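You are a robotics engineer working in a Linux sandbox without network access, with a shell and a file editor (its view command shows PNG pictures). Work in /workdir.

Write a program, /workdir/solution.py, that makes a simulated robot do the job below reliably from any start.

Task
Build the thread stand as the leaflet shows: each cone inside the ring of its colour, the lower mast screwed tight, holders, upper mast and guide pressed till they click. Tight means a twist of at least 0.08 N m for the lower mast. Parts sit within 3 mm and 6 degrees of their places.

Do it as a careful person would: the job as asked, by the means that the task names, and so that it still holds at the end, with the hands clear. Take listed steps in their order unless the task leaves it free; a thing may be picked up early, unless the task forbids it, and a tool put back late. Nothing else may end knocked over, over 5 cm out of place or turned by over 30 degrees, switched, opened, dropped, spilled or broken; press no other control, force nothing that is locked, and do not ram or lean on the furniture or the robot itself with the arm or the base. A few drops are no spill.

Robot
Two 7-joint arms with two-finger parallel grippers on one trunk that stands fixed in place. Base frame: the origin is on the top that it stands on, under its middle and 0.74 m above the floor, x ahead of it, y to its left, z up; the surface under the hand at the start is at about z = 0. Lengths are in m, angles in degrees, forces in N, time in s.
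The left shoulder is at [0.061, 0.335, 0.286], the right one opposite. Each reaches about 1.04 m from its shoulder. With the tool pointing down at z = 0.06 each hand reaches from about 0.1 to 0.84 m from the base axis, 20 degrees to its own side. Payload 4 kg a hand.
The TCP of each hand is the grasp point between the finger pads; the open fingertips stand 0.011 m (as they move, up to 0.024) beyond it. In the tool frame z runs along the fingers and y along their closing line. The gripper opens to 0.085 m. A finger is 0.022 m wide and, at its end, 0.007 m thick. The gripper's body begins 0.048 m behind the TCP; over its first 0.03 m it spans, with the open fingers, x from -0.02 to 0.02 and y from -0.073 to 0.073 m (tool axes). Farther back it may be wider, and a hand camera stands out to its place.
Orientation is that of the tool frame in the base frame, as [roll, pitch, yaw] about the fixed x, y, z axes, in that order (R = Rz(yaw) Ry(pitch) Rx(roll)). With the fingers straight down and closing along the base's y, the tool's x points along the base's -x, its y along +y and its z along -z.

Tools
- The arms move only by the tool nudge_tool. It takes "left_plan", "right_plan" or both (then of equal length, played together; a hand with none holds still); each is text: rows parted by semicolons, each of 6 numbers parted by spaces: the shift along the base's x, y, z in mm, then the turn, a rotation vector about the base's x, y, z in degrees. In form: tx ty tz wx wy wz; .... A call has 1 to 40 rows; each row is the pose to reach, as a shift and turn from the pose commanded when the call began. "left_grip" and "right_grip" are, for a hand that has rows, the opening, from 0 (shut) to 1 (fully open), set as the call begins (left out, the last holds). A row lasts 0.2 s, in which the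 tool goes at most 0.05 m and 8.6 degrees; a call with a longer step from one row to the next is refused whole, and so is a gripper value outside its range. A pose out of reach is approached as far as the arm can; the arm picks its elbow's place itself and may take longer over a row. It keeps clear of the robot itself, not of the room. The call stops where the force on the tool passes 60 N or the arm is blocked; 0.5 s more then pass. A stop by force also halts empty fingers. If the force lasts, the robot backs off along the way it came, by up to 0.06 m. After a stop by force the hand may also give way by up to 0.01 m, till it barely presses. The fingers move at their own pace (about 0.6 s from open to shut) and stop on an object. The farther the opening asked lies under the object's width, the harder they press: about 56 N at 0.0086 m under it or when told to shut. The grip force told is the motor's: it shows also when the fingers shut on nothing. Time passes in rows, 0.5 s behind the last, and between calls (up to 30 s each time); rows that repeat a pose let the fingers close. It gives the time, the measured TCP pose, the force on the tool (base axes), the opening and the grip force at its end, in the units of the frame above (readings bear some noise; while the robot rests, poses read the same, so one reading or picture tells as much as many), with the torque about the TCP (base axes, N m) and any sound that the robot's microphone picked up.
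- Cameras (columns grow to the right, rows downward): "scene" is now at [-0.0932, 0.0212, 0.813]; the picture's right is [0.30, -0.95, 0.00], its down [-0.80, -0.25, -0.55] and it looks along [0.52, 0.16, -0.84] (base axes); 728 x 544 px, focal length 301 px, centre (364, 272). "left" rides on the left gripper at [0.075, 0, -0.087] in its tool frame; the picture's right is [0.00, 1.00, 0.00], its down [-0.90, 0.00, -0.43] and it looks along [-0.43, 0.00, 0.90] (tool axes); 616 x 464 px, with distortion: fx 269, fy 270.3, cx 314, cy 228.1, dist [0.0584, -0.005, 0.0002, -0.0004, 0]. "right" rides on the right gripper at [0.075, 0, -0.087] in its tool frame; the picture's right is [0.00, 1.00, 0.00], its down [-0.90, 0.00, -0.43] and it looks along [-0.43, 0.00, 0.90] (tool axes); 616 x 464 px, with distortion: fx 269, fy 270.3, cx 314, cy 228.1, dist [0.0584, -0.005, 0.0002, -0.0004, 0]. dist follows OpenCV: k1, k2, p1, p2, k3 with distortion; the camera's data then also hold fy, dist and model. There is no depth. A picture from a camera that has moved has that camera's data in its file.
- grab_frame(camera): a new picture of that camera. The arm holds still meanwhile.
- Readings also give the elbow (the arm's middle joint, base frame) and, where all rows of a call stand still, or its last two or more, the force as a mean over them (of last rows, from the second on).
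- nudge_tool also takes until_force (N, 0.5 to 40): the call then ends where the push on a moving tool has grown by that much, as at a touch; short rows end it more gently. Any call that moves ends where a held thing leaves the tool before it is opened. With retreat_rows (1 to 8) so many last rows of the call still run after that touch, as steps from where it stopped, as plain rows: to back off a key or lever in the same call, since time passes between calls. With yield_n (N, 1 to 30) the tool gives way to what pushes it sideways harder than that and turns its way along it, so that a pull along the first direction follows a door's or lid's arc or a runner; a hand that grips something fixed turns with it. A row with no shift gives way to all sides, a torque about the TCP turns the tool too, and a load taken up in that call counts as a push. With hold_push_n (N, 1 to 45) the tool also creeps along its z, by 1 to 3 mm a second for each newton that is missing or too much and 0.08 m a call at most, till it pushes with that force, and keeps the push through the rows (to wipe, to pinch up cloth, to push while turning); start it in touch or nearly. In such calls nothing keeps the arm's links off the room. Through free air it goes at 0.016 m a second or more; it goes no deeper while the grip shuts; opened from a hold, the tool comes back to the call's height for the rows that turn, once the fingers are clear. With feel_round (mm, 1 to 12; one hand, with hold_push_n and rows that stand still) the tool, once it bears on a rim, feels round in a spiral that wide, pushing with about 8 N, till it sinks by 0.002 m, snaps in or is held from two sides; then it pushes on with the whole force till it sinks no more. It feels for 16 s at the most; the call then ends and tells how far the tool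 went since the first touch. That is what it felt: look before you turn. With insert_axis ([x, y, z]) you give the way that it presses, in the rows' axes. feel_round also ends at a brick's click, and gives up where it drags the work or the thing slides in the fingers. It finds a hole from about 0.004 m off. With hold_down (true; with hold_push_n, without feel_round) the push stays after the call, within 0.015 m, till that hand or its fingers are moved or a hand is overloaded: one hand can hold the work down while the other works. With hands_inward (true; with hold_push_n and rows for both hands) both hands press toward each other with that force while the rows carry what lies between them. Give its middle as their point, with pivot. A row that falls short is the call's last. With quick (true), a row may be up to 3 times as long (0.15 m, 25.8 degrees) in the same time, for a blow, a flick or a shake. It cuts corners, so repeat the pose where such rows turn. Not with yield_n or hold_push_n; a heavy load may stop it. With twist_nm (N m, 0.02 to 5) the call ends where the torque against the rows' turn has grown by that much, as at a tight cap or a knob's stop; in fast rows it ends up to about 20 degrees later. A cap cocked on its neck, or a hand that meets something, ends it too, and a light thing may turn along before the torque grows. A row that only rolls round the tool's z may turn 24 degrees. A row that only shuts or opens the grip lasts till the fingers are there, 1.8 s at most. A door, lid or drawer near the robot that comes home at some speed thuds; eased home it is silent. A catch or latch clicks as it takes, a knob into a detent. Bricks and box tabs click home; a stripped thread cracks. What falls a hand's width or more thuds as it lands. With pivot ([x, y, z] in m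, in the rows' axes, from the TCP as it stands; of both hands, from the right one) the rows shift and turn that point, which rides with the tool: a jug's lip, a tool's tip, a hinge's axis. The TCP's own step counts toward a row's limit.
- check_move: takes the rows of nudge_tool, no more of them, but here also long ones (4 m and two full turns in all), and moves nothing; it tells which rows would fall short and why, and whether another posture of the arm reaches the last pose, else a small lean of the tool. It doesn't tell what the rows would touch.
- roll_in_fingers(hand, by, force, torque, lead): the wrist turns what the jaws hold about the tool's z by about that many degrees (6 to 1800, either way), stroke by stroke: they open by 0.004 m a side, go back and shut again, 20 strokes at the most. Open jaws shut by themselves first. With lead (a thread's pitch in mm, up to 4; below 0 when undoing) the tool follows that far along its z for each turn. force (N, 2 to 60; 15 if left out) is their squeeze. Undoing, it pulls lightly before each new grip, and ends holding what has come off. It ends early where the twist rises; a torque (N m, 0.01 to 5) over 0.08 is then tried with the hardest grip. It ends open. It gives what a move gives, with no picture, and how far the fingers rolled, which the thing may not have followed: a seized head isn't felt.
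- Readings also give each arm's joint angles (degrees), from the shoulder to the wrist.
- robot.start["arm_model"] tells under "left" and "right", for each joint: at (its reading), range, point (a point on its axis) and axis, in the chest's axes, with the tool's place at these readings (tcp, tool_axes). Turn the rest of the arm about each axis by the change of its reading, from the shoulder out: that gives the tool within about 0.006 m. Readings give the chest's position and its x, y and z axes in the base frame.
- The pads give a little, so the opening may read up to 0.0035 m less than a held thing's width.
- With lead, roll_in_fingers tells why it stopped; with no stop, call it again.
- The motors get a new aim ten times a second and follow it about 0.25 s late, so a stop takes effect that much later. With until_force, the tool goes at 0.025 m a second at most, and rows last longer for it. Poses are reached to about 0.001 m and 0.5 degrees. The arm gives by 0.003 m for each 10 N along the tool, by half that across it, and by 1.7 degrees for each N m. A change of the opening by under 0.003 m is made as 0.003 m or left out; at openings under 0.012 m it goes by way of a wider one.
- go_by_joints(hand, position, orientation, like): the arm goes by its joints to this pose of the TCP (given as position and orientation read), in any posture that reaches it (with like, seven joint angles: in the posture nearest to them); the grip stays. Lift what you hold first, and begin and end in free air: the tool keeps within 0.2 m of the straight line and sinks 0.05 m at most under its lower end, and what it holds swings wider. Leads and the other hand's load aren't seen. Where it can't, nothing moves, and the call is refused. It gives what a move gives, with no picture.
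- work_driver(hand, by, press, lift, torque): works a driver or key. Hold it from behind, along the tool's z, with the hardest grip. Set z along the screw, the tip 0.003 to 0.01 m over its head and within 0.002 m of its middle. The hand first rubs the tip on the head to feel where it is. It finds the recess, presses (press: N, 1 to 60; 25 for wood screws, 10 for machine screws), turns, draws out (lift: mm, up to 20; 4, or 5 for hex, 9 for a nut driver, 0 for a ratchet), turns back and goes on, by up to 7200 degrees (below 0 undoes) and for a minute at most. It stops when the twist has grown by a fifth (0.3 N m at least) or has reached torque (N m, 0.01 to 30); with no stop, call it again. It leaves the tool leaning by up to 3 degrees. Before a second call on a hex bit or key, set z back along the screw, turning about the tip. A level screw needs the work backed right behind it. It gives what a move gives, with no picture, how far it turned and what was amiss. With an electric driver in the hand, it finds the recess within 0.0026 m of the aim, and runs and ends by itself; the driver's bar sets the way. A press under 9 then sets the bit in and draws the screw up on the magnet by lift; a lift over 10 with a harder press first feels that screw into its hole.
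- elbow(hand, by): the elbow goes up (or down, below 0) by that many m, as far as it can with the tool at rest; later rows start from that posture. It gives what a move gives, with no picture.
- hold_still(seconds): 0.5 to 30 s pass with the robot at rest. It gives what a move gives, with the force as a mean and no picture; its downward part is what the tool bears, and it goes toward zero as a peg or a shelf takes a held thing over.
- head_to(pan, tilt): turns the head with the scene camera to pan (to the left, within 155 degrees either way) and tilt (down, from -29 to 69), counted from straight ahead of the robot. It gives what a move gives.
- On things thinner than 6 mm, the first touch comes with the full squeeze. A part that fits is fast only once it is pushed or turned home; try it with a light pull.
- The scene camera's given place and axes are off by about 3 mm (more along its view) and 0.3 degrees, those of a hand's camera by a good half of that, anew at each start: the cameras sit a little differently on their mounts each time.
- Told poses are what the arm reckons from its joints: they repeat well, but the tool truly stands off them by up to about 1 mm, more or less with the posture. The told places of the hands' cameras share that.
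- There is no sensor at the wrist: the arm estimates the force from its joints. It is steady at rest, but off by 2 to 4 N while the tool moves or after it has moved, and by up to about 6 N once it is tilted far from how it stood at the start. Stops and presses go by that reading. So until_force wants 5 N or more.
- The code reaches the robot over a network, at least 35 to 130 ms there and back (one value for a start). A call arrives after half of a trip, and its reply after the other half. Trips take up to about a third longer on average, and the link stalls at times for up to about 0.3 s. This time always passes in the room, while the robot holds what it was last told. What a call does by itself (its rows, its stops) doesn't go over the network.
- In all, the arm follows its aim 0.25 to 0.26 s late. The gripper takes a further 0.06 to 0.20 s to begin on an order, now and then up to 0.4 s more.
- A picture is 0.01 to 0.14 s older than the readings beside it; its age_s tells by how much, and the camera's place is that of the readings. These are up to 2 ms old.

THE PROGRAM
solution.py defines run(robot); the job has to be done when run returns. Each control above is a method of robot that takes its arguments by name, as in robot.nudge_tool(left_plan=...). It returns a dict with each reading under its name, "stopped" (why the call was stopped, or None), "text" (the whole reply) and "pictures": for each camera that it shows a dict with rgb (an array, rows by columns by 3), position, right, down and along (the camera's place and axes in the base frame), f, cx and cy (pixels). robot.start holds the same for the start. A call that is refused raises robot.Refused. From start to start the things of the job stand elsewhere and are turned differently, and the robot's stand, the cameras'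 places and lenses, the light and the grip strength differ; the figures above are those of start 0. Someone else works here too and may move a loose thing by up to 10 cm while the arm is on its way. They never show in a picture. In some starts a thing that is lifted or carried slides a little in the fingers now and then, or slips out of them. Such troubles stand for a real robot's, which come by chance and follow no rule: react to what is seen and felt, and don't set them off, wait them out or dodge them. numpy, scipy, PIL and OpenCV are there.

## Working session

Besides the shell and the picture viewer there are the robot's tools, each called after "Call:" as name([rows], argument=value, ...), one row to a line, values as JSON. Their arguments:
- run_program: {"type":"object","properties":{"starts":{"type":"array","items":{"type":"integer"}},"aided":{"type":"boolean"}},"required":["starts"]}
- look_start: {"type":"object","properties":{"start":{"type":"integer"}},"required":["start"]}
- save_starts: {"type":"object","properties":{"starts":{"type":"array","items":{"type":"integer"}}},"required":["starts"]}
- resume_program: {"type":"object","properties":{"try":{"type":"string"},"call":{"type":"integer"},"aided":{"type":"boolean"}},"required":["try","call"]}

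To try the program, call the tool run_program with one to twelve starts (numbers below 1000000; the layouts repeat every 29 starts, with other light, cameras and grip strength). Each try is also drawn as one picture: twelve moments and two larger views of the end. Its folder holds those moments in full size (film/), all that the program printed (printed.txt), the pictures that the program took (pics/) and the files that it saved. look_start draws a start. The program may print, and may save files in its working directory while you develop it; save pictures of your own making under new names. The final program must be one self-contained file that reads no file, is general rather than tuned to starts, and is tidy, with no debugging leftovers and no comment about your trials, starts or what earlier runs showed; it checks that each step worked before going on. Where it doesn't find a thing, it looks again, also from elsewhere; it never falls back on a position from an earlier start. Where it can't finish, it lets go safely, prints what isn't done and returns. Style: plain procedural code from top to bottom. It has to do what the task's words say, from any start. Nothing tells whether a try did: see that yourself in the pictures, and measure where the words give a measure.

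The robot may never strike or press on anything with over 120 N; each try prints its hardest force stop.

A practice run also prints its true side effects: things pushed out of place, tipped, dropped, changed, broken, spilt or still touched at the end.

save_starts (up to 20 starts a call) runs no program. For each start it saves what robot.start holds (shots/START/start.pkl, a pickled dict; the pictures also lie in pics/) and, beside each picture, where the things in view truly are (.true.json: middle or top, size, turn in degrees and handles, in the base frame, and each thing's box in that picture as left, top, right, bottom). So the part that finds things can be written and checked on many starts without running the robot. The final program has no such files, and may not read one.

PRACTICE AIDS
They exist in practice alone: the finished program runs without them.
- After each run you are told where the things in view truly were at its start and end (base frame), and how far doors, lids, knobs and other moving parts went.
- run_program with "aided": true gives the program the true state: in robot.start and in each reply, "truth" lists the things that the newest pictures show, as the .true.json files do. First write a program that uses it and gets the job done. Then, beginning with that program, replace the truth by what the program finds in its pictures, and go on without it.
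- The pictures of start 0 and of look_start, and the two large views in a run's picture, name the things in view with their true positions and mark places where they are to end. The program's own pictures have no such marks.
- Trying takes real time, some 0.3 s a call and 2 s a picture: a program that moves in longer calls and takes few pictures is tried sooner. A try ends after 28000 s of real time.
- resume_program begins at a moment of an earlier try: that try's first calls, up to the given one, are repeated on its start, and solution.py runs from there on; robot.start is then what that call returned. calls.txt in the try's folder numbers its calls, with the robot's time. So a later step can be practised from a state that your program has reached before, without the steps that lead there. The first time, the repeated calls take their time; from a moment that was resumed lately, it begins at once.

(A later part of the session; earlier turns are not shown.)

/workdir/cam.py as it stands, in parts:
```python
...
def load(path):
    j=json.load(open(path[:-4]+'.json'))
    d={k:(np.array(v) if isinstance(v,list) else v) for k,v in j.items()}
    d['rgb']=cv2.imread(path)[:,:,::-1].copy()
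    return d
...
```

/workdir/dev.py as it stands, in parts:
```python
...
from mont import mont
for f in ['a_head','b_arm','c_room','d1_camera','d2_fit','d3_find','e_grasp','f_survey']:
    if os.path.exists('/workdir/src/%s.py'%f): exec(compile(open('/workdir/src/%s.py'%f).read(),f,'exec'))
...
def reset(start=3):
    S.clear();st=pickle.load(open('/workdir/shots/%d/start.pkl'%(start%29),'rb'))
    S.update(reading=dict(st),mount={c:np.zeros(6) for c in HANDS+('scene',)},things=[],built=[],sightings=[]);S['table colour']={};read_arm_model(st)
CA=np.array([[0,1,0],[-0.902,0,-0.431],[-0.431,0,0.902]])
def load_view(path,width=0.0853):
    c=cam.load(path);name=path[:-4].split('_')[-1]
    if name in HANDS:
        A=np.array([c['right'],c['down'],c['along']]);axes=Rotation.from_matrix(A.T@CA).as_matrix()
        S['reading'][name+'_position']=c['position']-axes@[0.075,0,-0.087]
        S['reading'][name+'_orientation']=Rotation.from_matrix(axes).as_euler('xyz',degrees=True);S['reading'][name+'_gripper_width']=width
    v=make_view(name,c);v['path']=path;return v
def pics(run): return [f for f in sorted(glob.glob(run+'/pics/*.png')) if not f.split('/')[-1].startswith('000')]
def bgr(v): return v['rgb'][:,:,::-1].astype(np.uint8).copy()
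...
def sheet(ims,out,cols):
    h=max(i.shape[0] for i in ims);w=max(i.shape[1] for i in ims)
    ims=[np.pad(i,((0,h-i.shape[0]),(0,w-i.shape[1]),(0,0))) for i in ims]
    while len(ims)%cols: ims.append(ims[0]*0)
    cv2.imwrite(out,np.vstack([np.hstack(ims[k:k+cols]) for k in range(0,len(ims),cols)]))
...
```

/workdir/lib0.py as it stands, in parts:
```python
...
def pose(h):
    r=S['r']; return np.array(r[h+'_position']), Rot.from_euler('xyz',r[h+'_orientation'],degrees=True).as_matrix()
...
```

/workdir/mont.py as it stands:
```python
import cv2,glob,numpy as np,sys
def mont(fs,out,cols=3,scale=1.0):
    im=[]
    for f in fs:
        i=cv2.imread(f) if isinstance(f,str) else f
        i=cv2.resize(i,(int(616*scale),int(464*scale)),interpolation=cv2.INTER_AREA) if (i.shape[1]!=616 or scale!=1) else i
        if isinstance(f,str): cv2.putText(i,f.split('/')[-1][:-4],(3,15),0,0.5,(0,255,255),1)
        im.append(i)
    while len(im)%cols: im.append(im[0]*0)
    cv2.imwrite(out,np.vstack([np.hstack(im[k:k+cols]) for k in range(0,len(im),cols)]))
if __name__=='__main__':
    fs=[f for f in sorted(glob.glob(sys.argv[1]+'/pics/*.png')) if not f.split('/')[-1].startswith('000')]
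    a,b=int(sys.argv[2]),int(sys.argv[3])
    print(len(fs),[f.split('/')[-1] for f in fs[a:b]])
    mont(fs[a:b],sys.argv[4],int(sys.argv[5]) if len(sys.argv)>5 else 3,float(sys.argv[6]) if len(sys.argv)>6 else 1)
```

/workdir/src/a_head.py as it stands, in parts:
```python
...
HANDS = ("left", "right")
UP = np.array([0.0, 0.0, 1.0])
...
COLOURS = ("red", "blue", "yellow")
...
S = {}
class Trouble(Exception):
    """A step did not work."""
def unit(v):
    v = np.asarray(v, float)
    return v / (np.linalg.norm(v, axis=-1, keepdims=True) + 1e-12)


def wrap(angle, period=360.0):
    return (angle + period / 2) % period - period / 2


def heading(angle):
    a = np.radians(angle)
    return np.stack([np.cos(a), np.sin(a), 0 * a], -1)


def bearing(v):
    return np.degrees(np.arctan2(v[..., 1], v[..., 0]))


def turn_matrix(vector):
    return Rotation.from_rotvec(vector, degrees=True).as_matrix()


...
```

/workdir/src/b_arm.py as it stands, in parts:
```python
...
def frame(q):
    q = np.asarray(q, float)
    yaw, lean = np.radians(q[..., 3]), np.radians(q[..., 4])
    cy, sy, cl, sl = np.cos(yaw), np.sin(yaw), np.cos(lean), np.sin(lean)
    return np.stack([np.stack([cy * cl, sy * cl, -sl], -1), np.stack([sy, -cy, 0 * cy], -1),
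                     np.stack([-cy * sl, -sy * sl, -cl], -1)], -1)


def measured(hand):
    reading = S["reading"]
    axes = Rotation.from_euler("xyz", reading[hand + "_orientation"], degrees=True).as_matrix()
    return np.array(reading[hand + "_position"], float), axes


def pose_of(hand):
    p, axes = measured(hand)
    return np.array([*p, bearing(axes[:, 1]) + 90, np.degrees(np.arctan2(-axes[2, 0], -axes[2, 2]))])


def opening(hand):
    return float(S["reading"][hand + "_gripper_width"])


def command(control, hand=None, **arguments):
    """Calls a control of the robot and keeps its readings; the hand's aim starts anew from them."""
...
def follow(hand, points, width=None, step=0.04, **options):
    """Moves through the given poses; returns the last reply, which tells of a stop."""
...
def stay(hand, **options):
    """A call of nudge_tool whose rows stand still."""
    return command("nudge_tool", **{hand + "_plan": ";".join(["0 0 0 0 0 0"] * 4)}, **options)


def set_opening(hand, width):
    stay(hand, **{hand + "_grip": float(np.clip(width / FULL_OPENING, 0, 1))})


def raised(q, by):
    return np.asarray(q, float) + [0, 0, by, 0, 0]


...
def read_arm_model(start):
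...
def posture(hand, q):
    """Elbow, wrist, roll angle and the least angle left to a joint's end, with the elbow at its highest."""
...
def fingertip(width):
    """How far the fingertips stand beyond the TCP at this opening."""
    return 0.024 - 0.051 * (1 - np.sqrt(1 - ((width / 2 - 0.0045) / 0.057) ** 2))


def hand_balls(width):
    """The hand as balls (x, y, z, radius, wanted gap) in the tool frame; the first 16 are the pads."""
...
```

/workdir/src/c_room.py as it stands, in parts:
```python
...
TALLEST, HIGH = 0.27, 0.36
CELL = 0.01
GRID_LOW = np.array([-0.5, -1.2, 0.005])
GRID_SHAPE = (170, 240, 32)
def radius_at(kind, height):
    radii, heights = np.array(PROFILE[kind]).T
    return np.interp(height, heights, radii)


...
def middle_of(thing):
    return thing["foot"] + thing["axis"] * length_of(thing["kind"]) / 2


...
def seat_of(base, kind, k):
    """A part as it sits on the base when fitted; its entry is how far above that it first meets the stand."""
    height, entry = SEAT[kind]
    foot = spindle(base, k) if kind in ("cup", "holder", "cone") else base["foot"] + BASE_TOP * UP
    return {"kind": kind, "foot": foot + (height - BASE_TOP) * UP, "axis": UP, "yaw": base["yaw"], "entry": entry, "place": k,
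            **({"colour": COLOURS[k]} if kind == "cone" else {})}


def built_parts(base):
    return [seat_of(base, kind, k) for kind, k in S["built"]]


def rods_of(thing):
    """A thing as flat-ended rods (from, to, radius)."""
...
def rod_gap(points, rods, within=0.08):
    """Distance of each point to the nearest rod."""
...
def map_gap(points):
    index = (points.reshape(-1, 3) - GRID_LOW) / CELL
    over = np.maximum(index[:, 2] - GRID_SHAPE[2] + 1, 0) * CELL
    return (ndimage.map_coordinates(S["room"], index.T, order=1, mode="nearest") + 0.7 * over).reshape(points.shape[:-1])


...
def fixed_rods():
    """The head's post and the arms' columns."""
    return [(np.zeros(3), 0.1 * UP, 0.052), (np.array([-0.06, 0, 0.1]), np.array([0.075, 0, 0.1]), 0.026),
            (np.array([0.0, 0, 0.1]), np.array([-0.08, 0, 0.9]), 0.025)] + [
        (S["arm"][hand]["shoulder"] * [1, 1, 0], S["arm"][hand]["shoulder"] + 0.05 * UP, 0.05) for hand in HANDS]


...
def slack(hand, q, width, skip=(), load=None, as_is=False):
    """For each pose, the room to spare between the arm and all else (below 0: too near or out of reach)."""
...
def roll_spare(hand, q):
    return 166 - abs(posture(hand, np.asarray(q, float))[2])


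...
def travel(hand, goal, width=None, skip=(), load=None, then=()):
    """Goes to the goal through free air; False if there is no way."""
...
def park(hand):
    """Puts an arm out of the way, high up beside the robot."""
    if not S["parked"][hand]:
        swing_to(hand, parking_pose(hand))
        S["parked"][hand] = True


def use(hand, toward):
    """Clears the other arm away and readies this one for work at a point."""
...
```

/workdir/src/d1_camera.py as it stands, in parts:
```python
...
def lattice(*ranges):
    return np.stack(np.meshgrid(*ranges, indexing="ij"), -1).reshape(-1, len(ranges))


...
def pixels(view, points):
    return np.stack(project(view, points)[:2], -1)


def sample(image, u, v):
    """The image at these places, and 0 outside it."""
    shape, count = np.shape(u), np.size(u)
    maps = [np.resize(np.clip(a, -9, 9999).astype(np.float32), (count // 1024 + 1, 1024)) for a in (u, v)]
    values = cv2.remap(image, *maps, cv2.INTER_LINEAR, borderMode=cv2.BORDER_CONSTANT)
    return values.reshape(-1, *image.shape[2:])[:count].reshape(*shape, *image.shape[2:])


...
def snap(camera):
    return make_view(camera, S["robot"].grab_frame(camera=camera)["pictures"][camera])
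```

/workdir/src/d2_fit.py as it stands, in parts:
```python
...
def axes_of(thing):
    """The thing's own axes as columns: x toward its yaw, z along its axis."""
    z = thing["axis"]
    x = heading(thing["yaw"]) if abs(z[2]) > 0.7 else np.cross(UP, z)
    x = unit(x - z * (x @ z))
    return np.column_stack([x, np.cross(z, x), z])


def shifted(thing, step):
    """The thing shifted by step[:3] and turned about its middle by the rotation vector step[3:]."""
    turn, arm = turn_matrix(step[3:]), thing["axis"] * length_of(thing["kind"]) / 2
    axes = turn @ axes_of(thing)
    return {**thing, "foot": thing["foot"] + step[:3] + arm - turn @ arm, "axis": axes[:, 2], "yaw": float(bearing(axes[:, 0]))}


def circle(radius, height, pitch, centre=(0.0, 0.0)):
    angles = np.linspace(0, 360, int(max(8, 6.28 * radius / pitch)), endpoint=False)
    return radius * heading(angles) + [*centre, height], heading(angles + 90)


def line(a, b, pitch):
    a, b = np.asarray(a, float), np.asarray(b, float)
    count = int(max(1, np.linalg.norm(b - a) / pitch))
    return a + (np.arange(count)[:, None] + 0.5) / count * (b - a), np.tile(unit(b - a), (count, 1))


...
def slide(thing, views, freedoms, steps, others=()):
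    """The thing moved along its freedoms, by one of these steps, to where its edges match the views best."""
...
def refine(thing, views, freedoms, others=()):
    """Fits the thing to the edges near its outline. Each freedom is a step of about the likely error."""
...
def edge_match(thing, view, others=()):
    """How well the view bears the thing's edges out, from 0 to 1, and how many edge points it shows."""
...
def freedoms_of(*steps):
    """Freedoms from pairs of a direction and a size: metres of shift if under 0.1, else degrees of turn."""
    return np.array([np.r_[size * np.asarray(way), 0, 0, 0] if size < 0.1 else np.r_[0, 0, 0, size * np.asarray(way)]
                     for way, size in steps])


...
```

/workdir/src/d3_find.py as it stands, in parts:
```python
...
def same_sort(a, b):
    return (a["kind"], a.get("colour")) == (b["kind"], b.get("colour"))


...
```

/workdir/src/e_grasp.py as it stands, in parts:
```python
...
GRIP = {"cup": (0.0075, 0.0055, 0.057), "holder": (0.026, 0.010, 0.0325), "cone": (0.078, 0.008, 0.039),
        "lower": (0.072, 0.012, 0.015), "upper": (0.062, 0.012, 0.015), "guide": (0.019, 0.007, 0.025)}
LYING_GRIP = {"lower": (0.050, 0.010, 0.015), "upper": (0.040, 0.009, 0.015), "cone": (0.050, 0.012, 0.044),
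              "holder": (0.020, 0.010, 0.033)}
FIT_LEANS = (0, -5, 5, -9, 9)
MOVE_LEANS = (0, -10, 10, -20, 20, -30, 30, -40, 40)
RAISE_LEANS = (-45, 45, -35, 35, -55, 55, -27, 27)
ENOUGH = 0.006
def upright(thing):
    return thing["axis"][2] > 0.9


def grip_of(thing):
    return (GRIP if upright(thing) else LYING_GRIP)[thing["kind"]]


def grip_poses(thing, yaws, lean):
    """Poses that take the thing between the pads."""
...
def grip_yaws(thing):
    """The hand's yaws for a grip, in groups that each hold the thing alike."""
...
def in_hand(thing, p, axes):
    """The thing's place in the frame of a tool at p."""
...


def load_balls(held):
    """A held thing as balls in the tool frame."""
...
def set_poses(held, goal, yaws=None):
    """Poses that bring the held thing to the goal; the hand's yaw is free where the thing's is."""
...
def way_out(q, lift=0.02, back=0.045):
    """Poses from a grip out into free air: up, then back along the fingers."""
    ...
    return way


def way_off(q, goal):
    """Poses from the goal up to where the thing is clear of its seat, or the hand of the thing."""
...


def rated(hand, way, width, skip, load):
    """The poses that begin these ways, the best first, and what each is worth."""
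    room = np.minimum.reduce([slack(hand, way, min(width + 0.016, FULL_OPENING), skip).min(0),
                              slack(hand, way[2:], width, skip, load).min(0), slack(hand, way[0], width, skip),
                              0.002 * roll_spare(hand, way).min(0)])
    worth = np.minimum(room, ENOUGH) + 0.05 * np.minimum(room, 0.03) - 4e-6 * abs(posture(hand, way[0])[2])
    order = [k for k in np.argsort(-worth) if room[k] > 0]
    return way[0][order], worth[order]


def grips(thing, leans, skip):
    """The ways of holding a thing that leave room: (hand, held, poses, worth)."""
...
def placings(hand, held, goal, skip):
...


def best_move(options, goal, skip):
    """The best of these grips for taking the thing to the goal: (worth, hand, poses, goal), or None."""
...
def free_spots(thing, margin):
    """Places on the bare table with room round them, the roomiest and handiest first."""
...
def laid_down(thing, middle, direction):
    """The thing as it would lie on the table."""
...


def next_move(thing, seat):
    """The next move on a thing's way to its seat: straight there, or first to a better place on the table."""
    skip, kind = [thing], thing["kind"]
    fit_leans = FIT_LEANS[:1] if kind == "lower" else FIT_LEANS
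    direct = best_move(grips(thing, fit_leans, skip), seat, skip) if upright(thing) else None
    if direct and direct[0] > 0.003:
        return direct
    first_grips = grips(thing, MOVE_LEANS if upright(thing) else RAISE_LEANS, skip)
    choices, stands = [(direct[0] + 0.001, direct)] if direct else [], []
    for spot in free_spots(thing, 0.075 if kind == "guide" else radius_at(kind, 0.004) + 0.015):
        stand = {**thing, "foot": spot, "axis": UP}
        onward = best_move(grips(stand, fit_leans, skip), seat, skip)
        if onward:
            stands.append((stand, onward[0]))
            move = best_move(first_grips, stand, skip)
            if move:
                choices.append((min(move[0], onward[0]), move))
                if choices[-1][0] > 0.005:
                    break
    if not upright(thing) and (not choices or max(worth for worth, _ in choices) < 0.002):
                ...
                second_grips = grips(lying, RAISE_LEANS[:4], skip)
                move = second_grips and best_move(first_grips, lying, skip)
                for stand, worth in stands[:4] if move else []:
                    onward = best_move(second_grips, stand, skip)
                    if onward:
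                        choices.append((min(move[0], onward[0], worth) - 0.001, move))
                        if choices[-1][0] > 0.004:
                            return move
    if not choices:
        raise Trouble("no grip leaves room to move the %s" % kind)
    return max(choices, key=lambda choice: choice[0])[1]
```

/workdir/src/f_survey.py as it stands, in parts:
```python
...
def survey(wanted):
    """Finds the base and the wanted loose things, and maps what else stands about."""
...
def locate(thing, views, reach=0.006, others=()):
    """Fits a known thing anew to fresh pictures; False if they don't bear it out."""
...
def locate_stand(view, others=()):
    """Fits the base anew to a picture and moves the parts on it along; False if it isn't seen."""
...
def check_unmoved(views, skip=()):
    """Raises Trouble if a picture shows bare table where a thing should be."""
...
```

```bash
cd /workdir && cat > src/g_job.py <<'EOF'


# ---------------------------------------------------------------- taking and carrying

# How far under a part's width the jaws are sent.
SQUEEZE = {"cup": 0.004, "holder": 0.008, "cone": 0.006, "lower": 0.01, "upper": 0.01, "guide": 0.01}
PLAY = 0.016


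def as_turned(hand, q):
    """The pose with its yaw counted from the hand's present one."""
    return np.r_[q[:3], pose_of(hand)[3] + wrap(q[3] - pose_of(hand)[3]), q[4]]


def approach(hand, poses, way_of, width=None, skip=(), load=None):
    """Travels to the outer end of the way of the best pose that can be got to; returns that pose."""
    for q in [*poses[:3], *poses[3::3]]:
        if travel(hand, way_of(q)[-1], width, skip, load, then=[q]):
            return as_turned(hand, q)
        S["shunned"].append((hand, q))
    raise Trouble("the %s hand finds no way there" % hand)


def regrip_pose(thing, q):
    """The grip on the thing, as now known, that is most like this one."""
    yaws = q[3] + wrap(np.concatenate(grip_yaws(thing)) - q[3])
    free = upright(thing) and thing["kind"] not in ("holder", "guide")
    return grip_poses(thing, [q[3] if free else yaws[abs(yaws - q[3]).argmin()]], q[4])[0]


def held_thing(p, axes):
    """The held thing as it stands with the tool at p."""
    held = S["held"]
    return {**held["thing"], "foot": p + axes @ held["foot"], "axis": axes @ held["axis"], "yaw": float(bearing(axes @ held["mark"]))}


def check_hold(hand):
    held = S["held"]
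    if opening(hand) < held["width"] - SQUEEZE[held["kind"]] + 0.0015:
        raise Trouble("the %s is not between the fingers" % held["kind"])


def see_hold(view):
    """Finds how the held thing now lies in the fingers; returns how far its foot has slid."""
    held, (p, axes) = S["held"], view["tool"]
    expected = held_thing(p, axes)
    steps = [(axes[:, 0], 0.005), (axes[:, 2], 0.005), (axes[:, 1], 5)] + [(expected["axis"], 4)] * (held["kind"] in ("guide", "holder"))
    freedoms, near = freedoms_of(*steps), np.linspace(-1, 1, 9)
    best = refine(expected, [view], freedoms)
    worth = edge_match(best, view)[0] + 0.08
    for turn in (0, -10, 10, -20, 20, -30, 30) if worth < 0.75 else ():
        pivot = p + (fingertip(held["width"]) - 0.01) * axes[:, 2]
        arm = middle_of(expected) - pivot
        trial = shifted(expected, np.r_[turn_matrix(turn * axes[:, 1]) @ arm - arm, turn * axes[:, 1]])
        trial = refine(slide(trial, [view], freedoms[:3], lattice(2 * near, 2 * near, near[::2])), [view], freedoms)
        if edge_match(trial, view)[0] > worth:
            best, worth = trial, edge_match(trial, view)[0]
    if worth < 0.3:
        return 0.0
    held.update(foot=axes.T @ (best["foot"] - p) * [1, 0, 1], axis=unit(axes.T @ best["axis"] * [1, 0, 1]))
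    if held["kind"] in ("guide", "holder"):
        held["mark"] = axes.T @ axes_of(best)[:, 0]
    return float(np.linalg.norm(best["foot"] - expected["foot"]))


def take(hand, thing, poses):
    """Grips a thing and lifts it. Returns False, with nothing touched, if a closer look calls for another grip."""
    width = grip_of(thing)[2]
    use(hand, thing["foot"])
    q = approach(hand, poses, way_out, width + PLAY)
    views = [snap(hand)]
    check_unmoved(views + [snap("scene")], skip=[thing])
    if not locate(thing, views, 0.008):
        raise Trouble("the %s is no longer where it was" % thing["kind"])
    for other in S["things"]:
        if other is not thing and other["kind"] != "base" and "entry" not in other and np.linalg.norm(other["foot"] - q[:3]) < 0.13:
            locate(other, views, 0.004)
    q = regrip_pose(thing, q)
    if slack(hand, way_out(q), width + PLAY, [thing]).min() < -0.0015:
        return False
    reply = follow(hand, way_out(q)[[4, 2]], step=0.012)
    if not reply["stopped"]:
        views.append(snap(hand))
        if not locate(thing, views, 0.003):
            follow(hand, way_out(q)[[4]], step=0.012)
            raise Trouble("the %s is no longer where it was" % thing["kind"])
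        q = regrip_pose(thing, q)
        reply = follow(hand, way_out(q)[[2, 0]], step=0.004, until_force=8)
    if reply["stopped"] and pose_of(hand)[2] > q[2] + 0.002:
        follow(hand, way_out(q)[[2, 4]], step=0.012)
        S["shunned"].append((hand, q))
        raise Trouble("the fingers met something beside the %s" % thing["kind"])
    set_opening(hand, width - SQUEEZE[thing["kind"]])
    S["held"] = {**in_hand(thing, *measured(hand)), "hand": hand, "thing": thing}
    S["held"]["foot"][1] = 0
    if abs(opening(hand) - width) > 0.0045 or opening(hand) < width - SQUEEZE[thing["kind"]] + 0.0015:
        let_go(hand, way_out(q)[[2, 4]])
        raise Trouble("the fingers did not shut on the %s as they should" % thing["kind"])
    follow(hand, way_out(q)[[2, 4]], step=0.012)
    check_hold(hand)
    see_hold(snap(hand))
    return True


def let_go(hand, way):
    """Takes the load off the arm, opens the fingers and withdraws them along this way."""
    if abs(S["reading"][hand + "_force"][2]) > 5:
        follow(hand, [pose_of(hand)], step=0.004)
    set_opening(hand, max(opening(hand), S["held"]["width"]) + PLAY - 0.003)
    S["held"] = None
    follow(hand, [as_turned(hand, q) for q in way], step=0.012)


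def carry(hand, goal):
    """Brings the held thing over the goal; returns the pose that would put it there."""
    held = S["held"]
    poses = placings(hand, held, goal, [held["thing"]])[0]
    q = approach(hand, poses, lambda q: way_off(q, goal), None, [held["thing"]], load_balls(held))
    check_hold(hand)
    return q


def aim_at(hand, goal, q):
    """The pose nearest to q that brings the held thing, as it now lies in the fingers, to the goal."""
    poses = set_poses(S["held"], goal, [q[3]])
    return as_turned(hand, poses[abs(wrap(poses[:, 3] - q[3])).argmin()])


def spot_is_bare(view, goal):
    """Whether the table is bare where the held thing is to stand, as far as that thing lets it be seen."""
    probes = middle_of(goal) * [1, 1, 0] + lattice(*[np.linspace(-0.03, 0.03, 7)] * 2, [0.0])
    sight = probes[:, None] + np.linspace(0, 1, 50)[:, None] * (view["position"] - probes)[:, None]
    rods = [rod for thing in S["things"] if thing is not S["held"]["thing"] for rod in rods_of(thing)]
    at = pixels(view, probes[rod_gap(sight, rods + rods_of(held_thing(*view["tool"]))).min(1) > 0.005]).T
    ground = view["open"] * (1 - view["class"]["table"] - view["class"]["mat"])
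    return at.size == 0 or (sample(ground, *at) > 0.6).sum() < 8


def set_down(hand, goal):
    """Stands or lays the held thing on the table."""
    thing = S["held"]["thing"]
    q = carry(hand, goal)
    view = snap(hand)
    see_hold(view)
    if not spot_is_bare(view, goal):
        S["ground"][tuple(slice(max(n - 4, 0), n + 5) for n in ((goal["foot"] - GRID_LOW) / CELL).astype(int)[:2])] = 0
        raise Trouble("something is where the %s was to go" % thing["kind"])
    q = aim_at(hand, goal, q)
    follow(hand, [*way_off(q, goal)[[4, 2]], raised(q, 0.014)], step=0.012)
    follow(hand, [raised(q, -0.006)], step=0.002, until_force=6)
    check_hold(hand)
    placed = held_thing(*measured(hand))
    thing.update(foot=np.r_[placed["foot"][:2], goal["foot"][2]], axis=goal["axis"], yaw=placed["yaw"])
    let_go(hand, way_off(pose_of(hand), goal)[[2, 4]])
    if not locate(thing, [snap(hand)]) and upright(thing) and abs(q[4]) < 20:
        raise Trouble("the %s does not stand where it was put" % thing["kind"])


def put_away(hand):
    """Frees the hand by setting its load on a bare spot."""
    held, here = S["held"], measured(hand)[0]
    thing = held["thing"]
    spots = sorted(free_spots(thing, room_for(thing))[:10], key=lambda spot: np.linalg.norm(spot - here))
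    goals = [{**thing, "foot": spot, "axis": UP} for spot in spots]
    if thing["kind"] in LYING_GRIP:
        goals += [laid_down(thing, spot, direction) for spot in free_spots(thing, 0.06) for direction in range(0, 360, 45)]
    for goal in goals:
        if len(placings(hand, held, goal, [thing])[0]):
            return set_down(hand, goal)
    raise Trouble("there is no room to put the %s down" % thing["kind"])


# ---------------------------------------------------------------- fitting parts to the stand

CLICKING = ("holder", "upper", "guide")


def seat_for(kind, k):
    """A part's seat, with the things of the stand that it goes onto."""
    seat = seat_of(S["base"], kind, k)
    under = [part for part in S["things"] if "entry" in part and np.linalg.norm((part["foot"] - seat["foot"])[:2]) < 0.01]
    return {**seat, "on": [S["base"]] + under}


def sink(hand, q):
    """Lowers the hand toward q till it bears; returns how far above q it then stands."""
    follow(hand, [raised(q, -0.004)], step=0.003, until_force=8)
    return pose_of(hand)[2] - q[2]


def thread_on(hand, kind, k):
    """Lowers the held part onto its spindle or peg; returns the pose that has it at its seat."""
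    seat = seat_for(kind, k)
    q = carry(hand, seat)
    for _ in range(4):
        view = snap(hand)
        see_hold(view)
        if not locate_stand(view, [held_thing(*view["tool"])]):
            raise Trouble("the base is no longer where it was")
        was, seat = seat, seat_for(kind, k)
        q = aim_at(hand, seat, q)
        room = slack(hand, way_off(q, seat), S["held"]["width"], [S["held"]["thing"], *seat["on"]]).min()
        if np.linalg.norm(seat["foot"] - was["foot"]) > 0.01 or room < -0.003:
            q = carry(hand, seat)
            continue
        if abs(q[4]) > (5 if kind == "lower" else 16):
            break
        follow(hand, [way_off(q, seat)[-1], raised(q, seat["entry"] + 0.005)], step=0.008)
        above = sink(hand, q)
        check_hold(hand)
        if seat["entry"] - 0.004 < above < seat["entry"] + 0.005 and kind != "cone":
            stay(hand, hold_push_n=10, feel_round=4, insert_axis=[0, 0, -1])
            S["aim"][hand] = measured(hand)
            q[:2] = pose_of(hand)[:2]
            above = sink(hand, q)
            check_hold(hand)
        if above < (0.008 if kind == "cone" else seat["entry"] - 0.004):
            return np.r_[pose_of(hand)[:2], q[2:]]
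        follow(hand, [way_off(q, seat)[-1]], step=0.008)
        check_hold(hand)
    raise Trouble("the %s does not go onto its seat" % kind)


def press(hand, q):
    """Presses down on what has its seat at q, harder and harder till it clicks."""
    for depth in (0.008, 0.014, 0.019):
        if "snap" not in S["sounds"]:
            follow(hand, [raised(q, -depth)], step=0.002)
    follow(hand, [pose_of(hand)], step=0.004)


def screw_tight(hand):
    """Turns the lower mast in till the twist rises, and watches that the base stays."""
    S["held"] = None
    for _ in range(8):
        reply = command("roll_in_fingers", hand, by=480, force=25, torque=0.15, lead=1.25)
        if "twist" in str(reply["stopped"]):
            return
    raise Trouble("the lower mast does not get tight")


def height_on_seat(kind, k, views):
    """How far above its seat the pictures show a part, or None if they don't show it there."""
    seat = seat_of(S["base"], kind, k)
    others = [part for part in built_parts(S["base"]) if (part["kind"], part["place"]) != (kind, k)]
    freedoms = freedoms_of((UP, 0.01), (UP, 10))
    turns = np.arange(-3, 3, 0.4) if kind == "holder" else np.arange(-1, 1.1, 0.2) if kind == "guide" else [0]
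    part = slide(seat, views, freedoms, lattice(np.arange(-0.2, 1.01, 0.1), turns), others)
    part = refine(part, views, freedoms_of((UP, 0.002), (UP, 3), ((1, 0, 0), 0.0005), ((0, 1, 0), 0.0005)), others)
    return part["foot"][2] - seat["foot"][2] if max(edge_match(part, view, others)[0] for view in views) > 0.3 else None


def fit(hand, k):
    """Fits the held part to the stand and checks that it sits."""
    thing = S["held"]["thing"]
    kind, S["sounds"] = thing["kind"], ""
    q = thread_on(hand, kind, k)
    if kind == "lower":
        screw_tight(hand)
        set_opening(hand, GRIP[kind][2] + PLAY)
        follow(hand, [raised(pose_of(hand), 0.06)], step=0.012)
    else:
        if kind in CLICKING:
            press(hand, q)
        let_go(hand, [raised(pose_of(hand), 0.06)])
    view = snap(hand)
    S["things"] = [other for other in S["things"] if other is not thing] + [seat_of(S["base"], kind, k)]
    S["built"].append((kind, k))
    locate_stand(view)
    above = height_on_seat(kind, k, [view])
    if kind in CLICKING and "snap" not in S["sounds"]:
        print("no click", kind)
    return above


# ---------------------------------------------------------------- the job

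STEPS = (("lower", 1), ("cup", 3), ("holder", 3), ("cone", 3), ("upper", 1), ("guide", 1))


def left_to_do():
    return [(kind, k) for kind, count in STEPS for k in range(count) if (kind, k) not in S["built"]]


def sort_of(kind, k):
    return {"kind": kind, **({"colour": COLOURS[k]} if kind == "cone" else {})}


def plan_next():
    """The best next move among the parts of the leaflet's present step: (thing, place, hand, poses, goal)."""
    kind = left_to_do()[0][0]
    pairs = [(thing, k) for step, k in left_to_do() for thing in S["things"]
             if step == kind and "entry" not in thing and same_sort(thing, sort_of(kind, k))]
    if not pairs:
        raise Trouble("no %s is to be seen" % kind)
    moves = [(direct_move(thing, seat_for(kind, k)), thing, k) for thing, k in pairs]
    moves = sorted([move for move in moves if move[0]], key=lambda move: -move[0][0])
    if moves and moves[0][0][0] > 0.003:
        return moves[0][1], moves[0][2], *moves[0][0][1:]
    thing, k = moves[0][1:] if moves else pairs[0]
    move = next_move(thing, seat_for(kind, k))
    if (not move or move[0] < 0.002) and not thing.get("looked round"):
        thing["looked round"] = True
        map_room(look_round(middle_of(thing), 0.2, 6) + look_closely([thing]), anew=False)
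        return plan_next()
    if not move:
        raise Trouble("no grip leaves room to move the %s" % kind)
    return thing, k, *move[1:]


def free_hands():
    """After a mishap, puts down what is held, or opens the fingers that have lost it."""
    for _ in range(3):
        if not S["held"]:
            return
        hand = S["held"]["hand"]
        try:
            check_hold(hand)
        except Trouble:
            S["held"] = None
            return
        try:
            put_away(hand)
        except Trouble as trouble:
            print("Trouble:", trouble)


def run(robot):
    S.clear()
    S.update({"robot": robot, "reading": dict(robot.start), "parked": dict.fromkeys(HANDS, False), "things": [], "built": [],
              "held": None, "sounds": "", "shunned": [], "table colour": {},
              "mount": {camera: np.zeros(6) for camera in (*HANDS, "scene")}})
    S["aim"] = {hand: measured(hand) for hand in HANDS}
    S["room"] = np.broadcast_to(GRID_LOW[2] + CELL * np.arange(GRID_SHAPE[2]) - TALLEST, GRID_SHAPE).copy()
    read_arm_model(robot.start)
    troubles, surveyed = 0, False
    while left_to_do() and troubles < 4:
        try:
            if not surveyed:
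                survey([{"kind": "block"}] + [sort_of(*step) for step in left_to_do()])
                surveyed = True
            thing, k, hand, poses, goal = plan_next()
            if not take(hand, thing, poses):
                continue
            if "entry" in goal:
                fit(hand, k)
            else:
                set_down(hand, goal)
        except (Trouble, robot.Refused) as trouble:
            print("Trouble:", trouble)
            troubles, surveyed = troubles + 1, False
            free_hands()
    for hand in HANDS:
        park(hand)
    print("Not done: %s" % left_to_do() if left_to_do() else "The stand is built.")
EOF
python3 - <<'EOF'
def sub(path, old, new):
    s=open(path).read(); assert s.count(old)>=1,(path,old); open(path,'w').write(s.replace(old,new,1))
p='/workdir/src/e_grasp.py'
sub(p,'''    worth = np.minimum(room, ENOUGH)''','''    for shunned_hand, q in S["shunned"]:
        near = (np.linalg.norm(way[0, :, :3] - q[:3], axis=1) < 0.012) & (abs(wrap(way[0, :, 3] - q[3])) < 8)
        room[near & (shunned_hand == hand) & (abs(way[0, :, 4] - q[4]) < 4)] = -1
    worth = np.minimum(room, ENOUGH)''')
sub(p,'''def next_move(thing, seat):
    """The next move on a thing's way to its seat: straight there, or first to a better place on the table."""
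    skip, kind = [thing], thing["kind"]
    fit_leans = FIT_LEANS[:1] if kind == "lower" else FIT_LEANS
    direct = best_move(grips(thing, fit_leans, skip), seat, skip) if upright(thing) else None
''','''def room_for(thing):
    return 0.075 if thing["kind"] == "guide" else radius_at(thing["kind"], 0.004) + 0.015


def direct_move(thing, seat, skip=None):
    """The best move of a standing thing straight to its seat, or None."""
    skip, leans = skip or [thing], FIT_LEANS[:1] if thing["kind"] == "lower" else FIT_LEANS
    return best_move(grips(thing, leans, skip), seat, skip) if upright(thing) else None


def next_move(thing, seat):
    """The next move on a thing's way to its seat: straight there, or first to a better place on the table."""
    skip, kind = [thing], thing["kind"]
    direct = direct_move(thing, seat)
''')
sub(p,'free_spots(thing, 0.075 if kind == "guide" else radius_at(kind, 0.004) + 0.015):','free_spots(thing, room_for(thing)) if first_grips else []:')
sub(p,'onward = best_move(grips(stand, fit_leans, skip), seat, skip)','onward = direct_move(stand, seat, skip)')
sub(p,'''    if not choices:
        raise Trouble("no grip leaves room to move the %s" % kind)
    return max(choices, key=lambda choice: choice[0])[1]
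''','''    return max(choices, key=lambda choice: choice[0])[1] if choices else None
''')
sub('/workdir/dev.py',"'f_survey']","'f_survey','g_job']")
sub('/workdir/dev.py',"sightings=[])","shunned=[],held=None,sounds='')")
EOF
cat > t_plan.py <<'EOF'
exec(open('dev.py').read())
def load_world(n):
    reset(n);S.update(pickle.load(open('tmp/world_%d.pkl'%n,'rb')));S['base']=S['things'][0]
def look_round(*a): print('   (look round)',end='');return []
def look_closely(*a): return []
def map_room(*a,**k): pass
def sim(n):
    load_world(n);out=[]
    for _ in range(30):
        if not left_to_do(): break
        t0=time.time()
        try: thing,k,hand,poses,goal=plan_next()
        except Trouble as e:
            out.append('FAIL %s %.0fs'%(e,time.time()-t0));kind,k=left_to_do()[0];S['built'].append((kind,k))
            if 'no grip' in str(e):
                th=[t for t in S['things'] if same_sort(t,sort_of(kind,k)) and 'entry' not in t][0];S['things']=[t for t in S['things'] if t is not th]
            S['things'].append(seat_of(S['base'],kind,k));continue
        q=poses[0];held=in_hand(thing,q[:3],frame(q));pl,w=placings(hand,held,goal,[thing])
        g=rated(hand,way_out(poses[:1]),held['width'],[thing],load_balls(held))[1][0]
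        dt=time.time()-t0
        if 'entry' not in goal or q[4] or min(g,w[0])<0.004: out.append('%s%s %s %+d>%+d %.0f/%.0f%s'%(thing['kind'],'' if 'entry' in goal else '~' if upright(goal) else '_',hand[0],q[4],pl[0,4],g*1000,w[0]*1000,' %.0fs'%dt if dt>4 else ''))
        if 'entry' in goal:
            S['things']=[t for t in S['things'] if t is not thing]+[seat_of(S['base'],thing['kind'],k)];S['built'].append((thing['kind'],k))
        else: thing.update(foot=goal['foot'],axis=goal['axis'],yaw=bearing(frame(pl[0])@held['mark']))
    print(n,'; '.join(out),flush=True)
if __name__=='__main__':
    for n in sys.argv[1:]: sim(int(n))
EOF
export OMP_NUM_THREADS=1; (timeout 560 python3 t_plan.py 0 24 8 1 2 4 6 7 > tmp/a.txt 2>&1 & timeout 560 python3 t_plan.py 11 16 18 20 21 22 27 > tmp/b.txt 2>&1; wait); cat tmp/a.txt tmp/b.txt
```

```text
0 lower_ l +10>+11 6/6; lower~ l +35>-57 7/7; holder~ l -20>-20 7/7; guide~ l -30>-30 7/7
   (look round)24 FAIL no grip leaves room to move the lower 31s; cup~ l +30>+30 7/7 7s; cup l +9>+9 7/6 6s; holder l +5>+5 7/6; cone~ l +30>+30 7/7
8 lower~ r +35>-57 6/7; cone r -5>-5 7/7; cone r +5>+5 6/7; FAIL no upper is to be seen 0s
1 lower~ r +35>-58 6/6; holder~ l -20>-20 7/7; cone r +5>+5 7/7; cone~ r +20>+20 6/6; guide l -5>-5 7/7
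   (look round)2 FAIL no grip leaves room to move the lower 33s; cone l +5>+5 6/7; upper r +5>+5 6/7
   (look round)4 FAIL no grip leaves room to move the lower 38s; cone r +5>+5 7/7; cone r +9>+9 7/7
   (look round)6 FAIL no grip leaves room to move the lower 27s; cup l +5>+5 6/7; cup~ r +30>+30 7/7; holder~ r +20>+20 7/7; cone~ r +20>+20 7/7
   (look round)7 FAIL no grip leaves room to move the lower 25s; cone l +5>+5 7/7
   (look round)11 FAIL no grip leaves room to move the lower 19s; holder~ r +30>+30 3/7 4s
16 lower~ l -35>+56 7/7; cup l +5>+5 6/7; cup~ r +30>+30 7/7; FAIL no holder is to be seen 0s; cone l -9>-9 7/7
   (look round)18 FAIL no grip leaves room to move the lower 25s; cup r +5>+5 7/7; cup~ l +20>+20 7/7; holder r -5>-5 7/7; holder r +5>+5 6/7; cone~ r +30>+30 6/7; FAIL no cone is to be seen 0s; guide l +5>+5 7/7
   (look round)20 FAIL no grip leaves room to move the lower 42s; cone l +9>+9 7/7; cone~ r +10>+10 3/7 6s; guide~ l -20>-20 7/7
21 lower_ l -10>-11 6/7; lower~ l +35>-57 7/6; holder l +5>+5 7/7; guide~ l -20>-20 7/7
22 lower~ l +35>-57 6/6; cone r +5>+5 6/7; cone~ l +30>+30 7/7; guide~ l -20>-20 7/7
   (look round)27 FAIL no grip leaves room to move the lower 30s; cup r +5>+5 6/7; cup~ r +30>+30 7/7; cone r +5>+5 7/7; cone l +5>+5 7/7
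```

```bash
cd /workdir && cat > t_diag.py <<'EOF'
exec(open('t_plan.py').read().split('def sim')[0])
def parts(hand,q,width,skip,load=None):
    balls=hand_balls(width)
    if load is not None: balls=np.vstack([balls,load])
    pts=q[...,None,:3]+np.einsum("...ij,bj->...bi",frame(q),balls[:,:3]);r,w=balls[:,3],balls[:,4]
    o={t['kind']+t.get('colour',''):(rod_gap(pts,rods_of(t))-w-r).min() for t in S['things'] if not any(t is s for s in skip)}
    o['map']=(map_gap(pts)-0.006-r).min();o['body']=(rod_gap(pts,fixed_rods())-0.012-r).min();o['joint']=0.002*posture(hand,q)[3].min();o['roll']=0.002*roll_spare(hand,q).min()
    o['floor']=np.where(w>0.003,pts[...,2]-r-w,1).min()
    k=min(o,key=o.get);return k,round(1000*o[k])
for n in map(int,sys.argv[1:]):
    load_world(n);m=[t for t in S['things'] if t['kind']=='lower'][0]
    print(n,'foot',m['foot'].round(3),'axis',m['axis'].round(2),'grips raise/move',len(grips(m,RAISE_LEANS,[m])),len(grips(m,MOVE_LEANS,[m])))
    for lean in (-45,-20,0,20,45):
        row=[]
        for yaws in grip_yaws(m):
            q=grip_poses(m,yaws,lean);held=in_hand(m,q[0,:3],frame(q[0]))
            best=max([(min(parts(h,way_out(q),0.031,[m]),parts(h,way_out(q)[2:],0.015,[m],load_balls(held)),key=lambda a:a[1]),h[0]) for h in HANDS],key=lambda a:a[0][1])
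            row.append('%s %s %d'%(best[1],*best[0]))
        print('   ',lean,row,end='')
    print()
EOF
python3 t_diag.py 24 2 4 6 7 11 18 20 27
```

```text
24 foot [0.373 0.172 0.014] axis [ 0.65  0.76 -0.09] grips raise/move 0 1
    -45 ['l upper -21', 'l map -86']    -20 ['l upper -10', 'l map -43']    0 ['l map -47', 'l map -4']    20 ['l map -48', 'l upper -10']    45 ['l map -92', 'l upper -21']
2 foot [0.18  0.027 0.012] axis [-0.77 -0.64 -0.03] grips raise/move 0 0
    -45 ['r roll -3', 'l body -41']    -20 ['l coneblue -3', 'l body -21']    0 ['l coneblue 0', 'l coneblue 0']    20 ['l body -21', 'l coneblue -3']    45 ['l body -41', 'l conered 0']
4 foot [ 0.159 -0.33   0.011] axis [-0.3  -0.95 -0.06] grips raise/move 0 0
    -45 ['l body -26', 'r roll -27']    -20 ['l body -37', 'r joint -133']    0 ['l body -35', 'l body -35']    20 ['r joint -133', 'l body -37']    45 ['r conered -7', 'l body -26']
6 foot [ 0.456 -0.317  0.01 ] axis [-0.78 -0.63 -0.03] grips raise/move 0 0
    -45 ['l map -112', 'r coneyellow -41']    -20 ['r map -36', 'r upper -17']    0 ['r upper -21', 'r upper -21']    20 ['r coneyellow -24', 'r map -52']    45 ['r coneyellow -34', 'l map -112']
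7 foot [0.469 0.182 0.013] axis [-0.04 -1.   -0.06] grips raise/move 0 0
    -45 ['l map -66', 'l map -44']    -20 ['l map -47', 'l map -36']    0 ['l map -37', 'l map -37']    20 ['l map -20', 'l map -51']    45 ['l map -44', 'l map -66']
11 foot [ 0.473 -0.434  0.011] axis [ 0.44  0.9  -0.04] grips raise/move 0 0
    -45 ['r conered -13', 'l map -83']    -20 ['r map -17', 'r map -59']    0 ['r map -45', 'r map -21']    20 ['r map -59', 'r conered -9']    45 ['l map -85', 'r conered -35']
18 foot [ 0.274 -0.238  0.01 ] axis [-0.97 -0.23 -0.04] grips raise/move 0 4
    -45 ['l map -37', 'l body -68']    -20 ['l upper -6', 'l body -32']    0 ['l upper 16', 'l upper 16']    20 ['l body -32', 'l upper -6']    45 ['l body -75', 'l map -37']
20 foot [0.181 0.207 0.01 ] axis [ 0.57 -0.82  0.02] grips raise/move 0 2
    -45 ['r body -83', 'r map -8']    -20 ['r body -1', 'r upper -11']    0 ['r upper -2', 'r upper -2']    20 ['l upper -11', 'r body -1']    45 ['l map -8', 'r body -83']
27 foot [ 0.383 -0.42   0.01 ] axis [-0.16  0.99  0.03] grips raise/move 0 0
    -45 ['r block -1', 'l upper -18']    -20 ['r block -5', 'l upper -21']    0 ['r block -5', 'r block -5']    20 ['l upper -21', 'r block -5']    45 ['l upper -18', 'r block -1']
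```

```bash
cd /workdir && cat > t_plot.py <<'EOF'
exec(open('t_plan.py').read().split('def sim')[0])
def plot(c,half=0.25,px=440):
    s=px/(2*half);g=np.linspace(half,-half,px);X,Y=np.meshgrid(c[0]+g,c[1]+g,indexing='ij')
    occ=S['room']<0;top=(occ*(np.arange(32)+1)).max(-1)
    h=ndimage.map_coordinates(top.astype(float),[(X-GRID_LOW[0])/CELL,(Y-GRID_LOW[1])/CELL],order=0)
    im=cv2.applyColorMap((h*9).astype(np.uint8),cv2.COLORMAP_BONE);im[h==0]=(150,190,220)
    P=lambda p:(int((c[1]+half-p[1])*s),int((c[0]+half-p[0])*s))
    col={'base':(200,220,220),'block':(40,90,160),'cup':(30,30,30),'holder':(170,170,170),'lower':(255,0,255),'upper':(150,150,0),'guide':(150,150,0),'red':(0,0,200),'blue':(200,0,0),'yellow':(0,200,200)}
    for t in S['things']:
        for a,b,r in rods_of(t): cv2.line(im,P(a),P(b),col[t.get('colour') or t['kind']],max(1,int(2*r*s))) if np.linalg.norm((a-b)[:2])>0.001 and abs(unit(b-a)[2])<.7 and 0 else (cv2.circle(im,P(a),int(r*s),col[t.get('colour') or t['kind']],-1) if abs(unit(b-a)[2])>.7 else cv2.fillConvexPoly(im,np.array([P(p+sg*r*unit(np.cross(UP,b-a))) for p,sg in((a,1),(b,1),(b,-1),(a,-1))]),col[t.get('colour') or t['kind']]))
    for a,b,r in fixed_rods(): cv2.circle(im,P(a),int(r*s),(0,120,0),2)
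    return im
if __name__=='__main__':
    ims=[]
    for n in map(int,sys.argv[1:]):
        load_world(n);m=[t for t in S['things'] if t['kind']=='lower'][0]
        im=plot(middle_of(m));cv2.putText(im,str(n),(5,25),0,0.9,(0,0,255),2);ims.append(np.pad(im,((0,3),(0,3),(0,0))))
    sheet(ims,'tmp/m.png',3)
EOF
python3 t_plot.py 24 2 4 6 7 11 18 20 27
```

```text
(no output)
```

View /workdir/tmp/m.png

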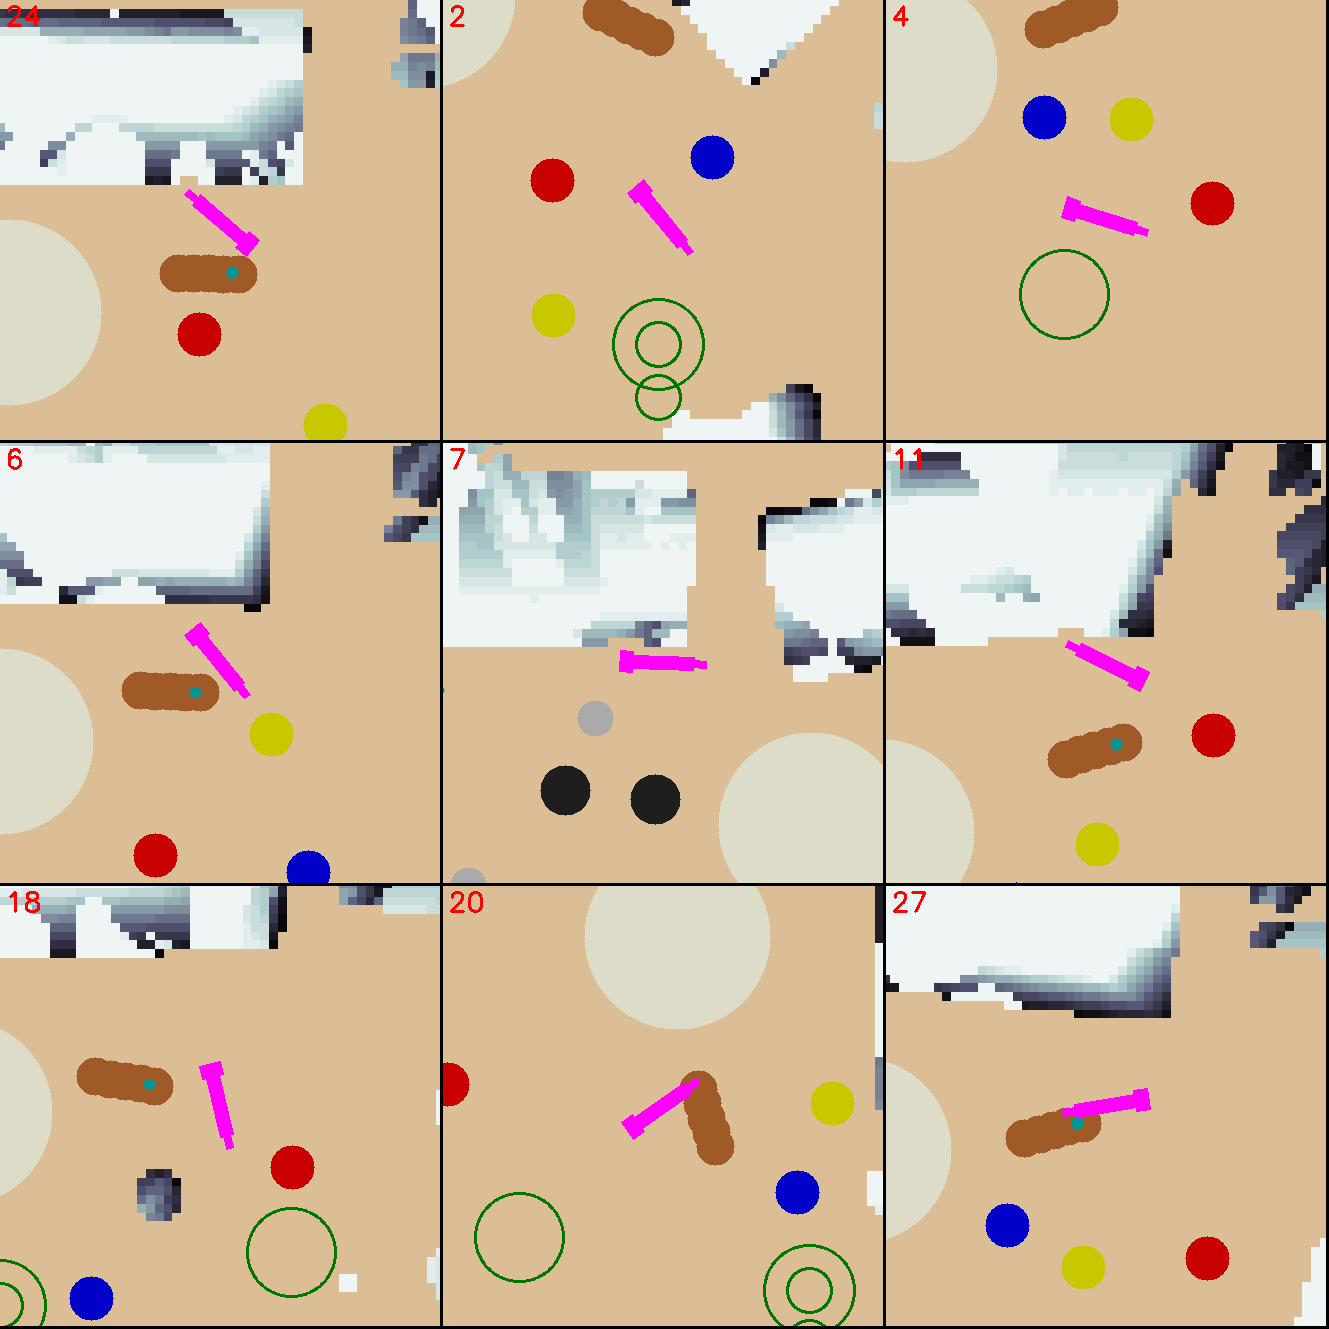

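```bash
cd /workdir && python3 - <<'EOF'
exec(open('dev.py').read())
ims=[]
for run,idx in (('runs/011_start7',None),('runs/011_start11',None),('runs/010_start24',None)):
    n=int(run.split('start')[-1]);reset(n);S.update(pickle.load(open('tmp/world_%d.pkl'%n,'rb')));S['base']=S['things'][0]
    log=json.load(open(run+'/truth.json'));L={x['name']:x for l in log for x in l if 'leaflet' in x['name'] and 'size' in x}
    print(n,[(k,v['centre'],v['size'],v['yaw']) for k,v in L.items()])
    m=middle_of([t for t in S['things'] if t['kind']=='lower'][0])
    vs=[load_view(p) for p in pics(run)]
    lf=min(L.values(),key=lambda v:np.linalg.norm(np.array(v['centre'])-m));c=np.array(lf['centre'])*[1,1,0]
    vs=[vs[0]]+sorted(vs[1:],key=lambda v:np.linalg.norm((v['position']-c)[:2]))[:2]
    for v in vs:
        im=bgr(v);a,b=heading(lf['yaw']),heading(lf['yaw']+90)
        for z in (0,0.265):
            P=pixels(v,np.array([c+i*0.21*a+j*0.0965*b+z*UP for i,j in((1,1),(1,-1),(-1,-1),(-1,1))])).astype(np.int32)
            cv2.polylines(im,[P],True,(0,255,0) if z==0 else (255,0,255),1)
        p=pixels(v,c+0.0965*b).astype(int);cv2.circle(im,(int(p[0]),int(p[1])),4,(0,0,255),-1)
        ims.append(cv2.resize(im,(560,420),interpolation=cv2.INTER_AREA))
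sheet(ims,'tmp/m.png',3)
EOF
```

```text
7 [('music box leaflet', [0.586, 0.315, 0.133], [0.42, 0.193, 0.265], 90.0), ('thread stand leaflet', [0.587, -0.203, 0.133], [0.42, 0.193, 0.265], -77.0)]
11 [('thread stand leaflet', [0.622, -0.234, 0.133], [0.42, 0.193, 0.265], -88.0), ('music box leaflet', [0.586, 0.215, 0.133], [0.42, 0.193, 0.265], 90.0)]
24 [('music box leaflet', [0.586, 0.815, 0.133], [0.42, 0.193, 0.265], 90.0), ('thread stand leaflet', [0.545, 0.327, 0.133], [0.42, 0.193, 0.265], -91.0)]
```

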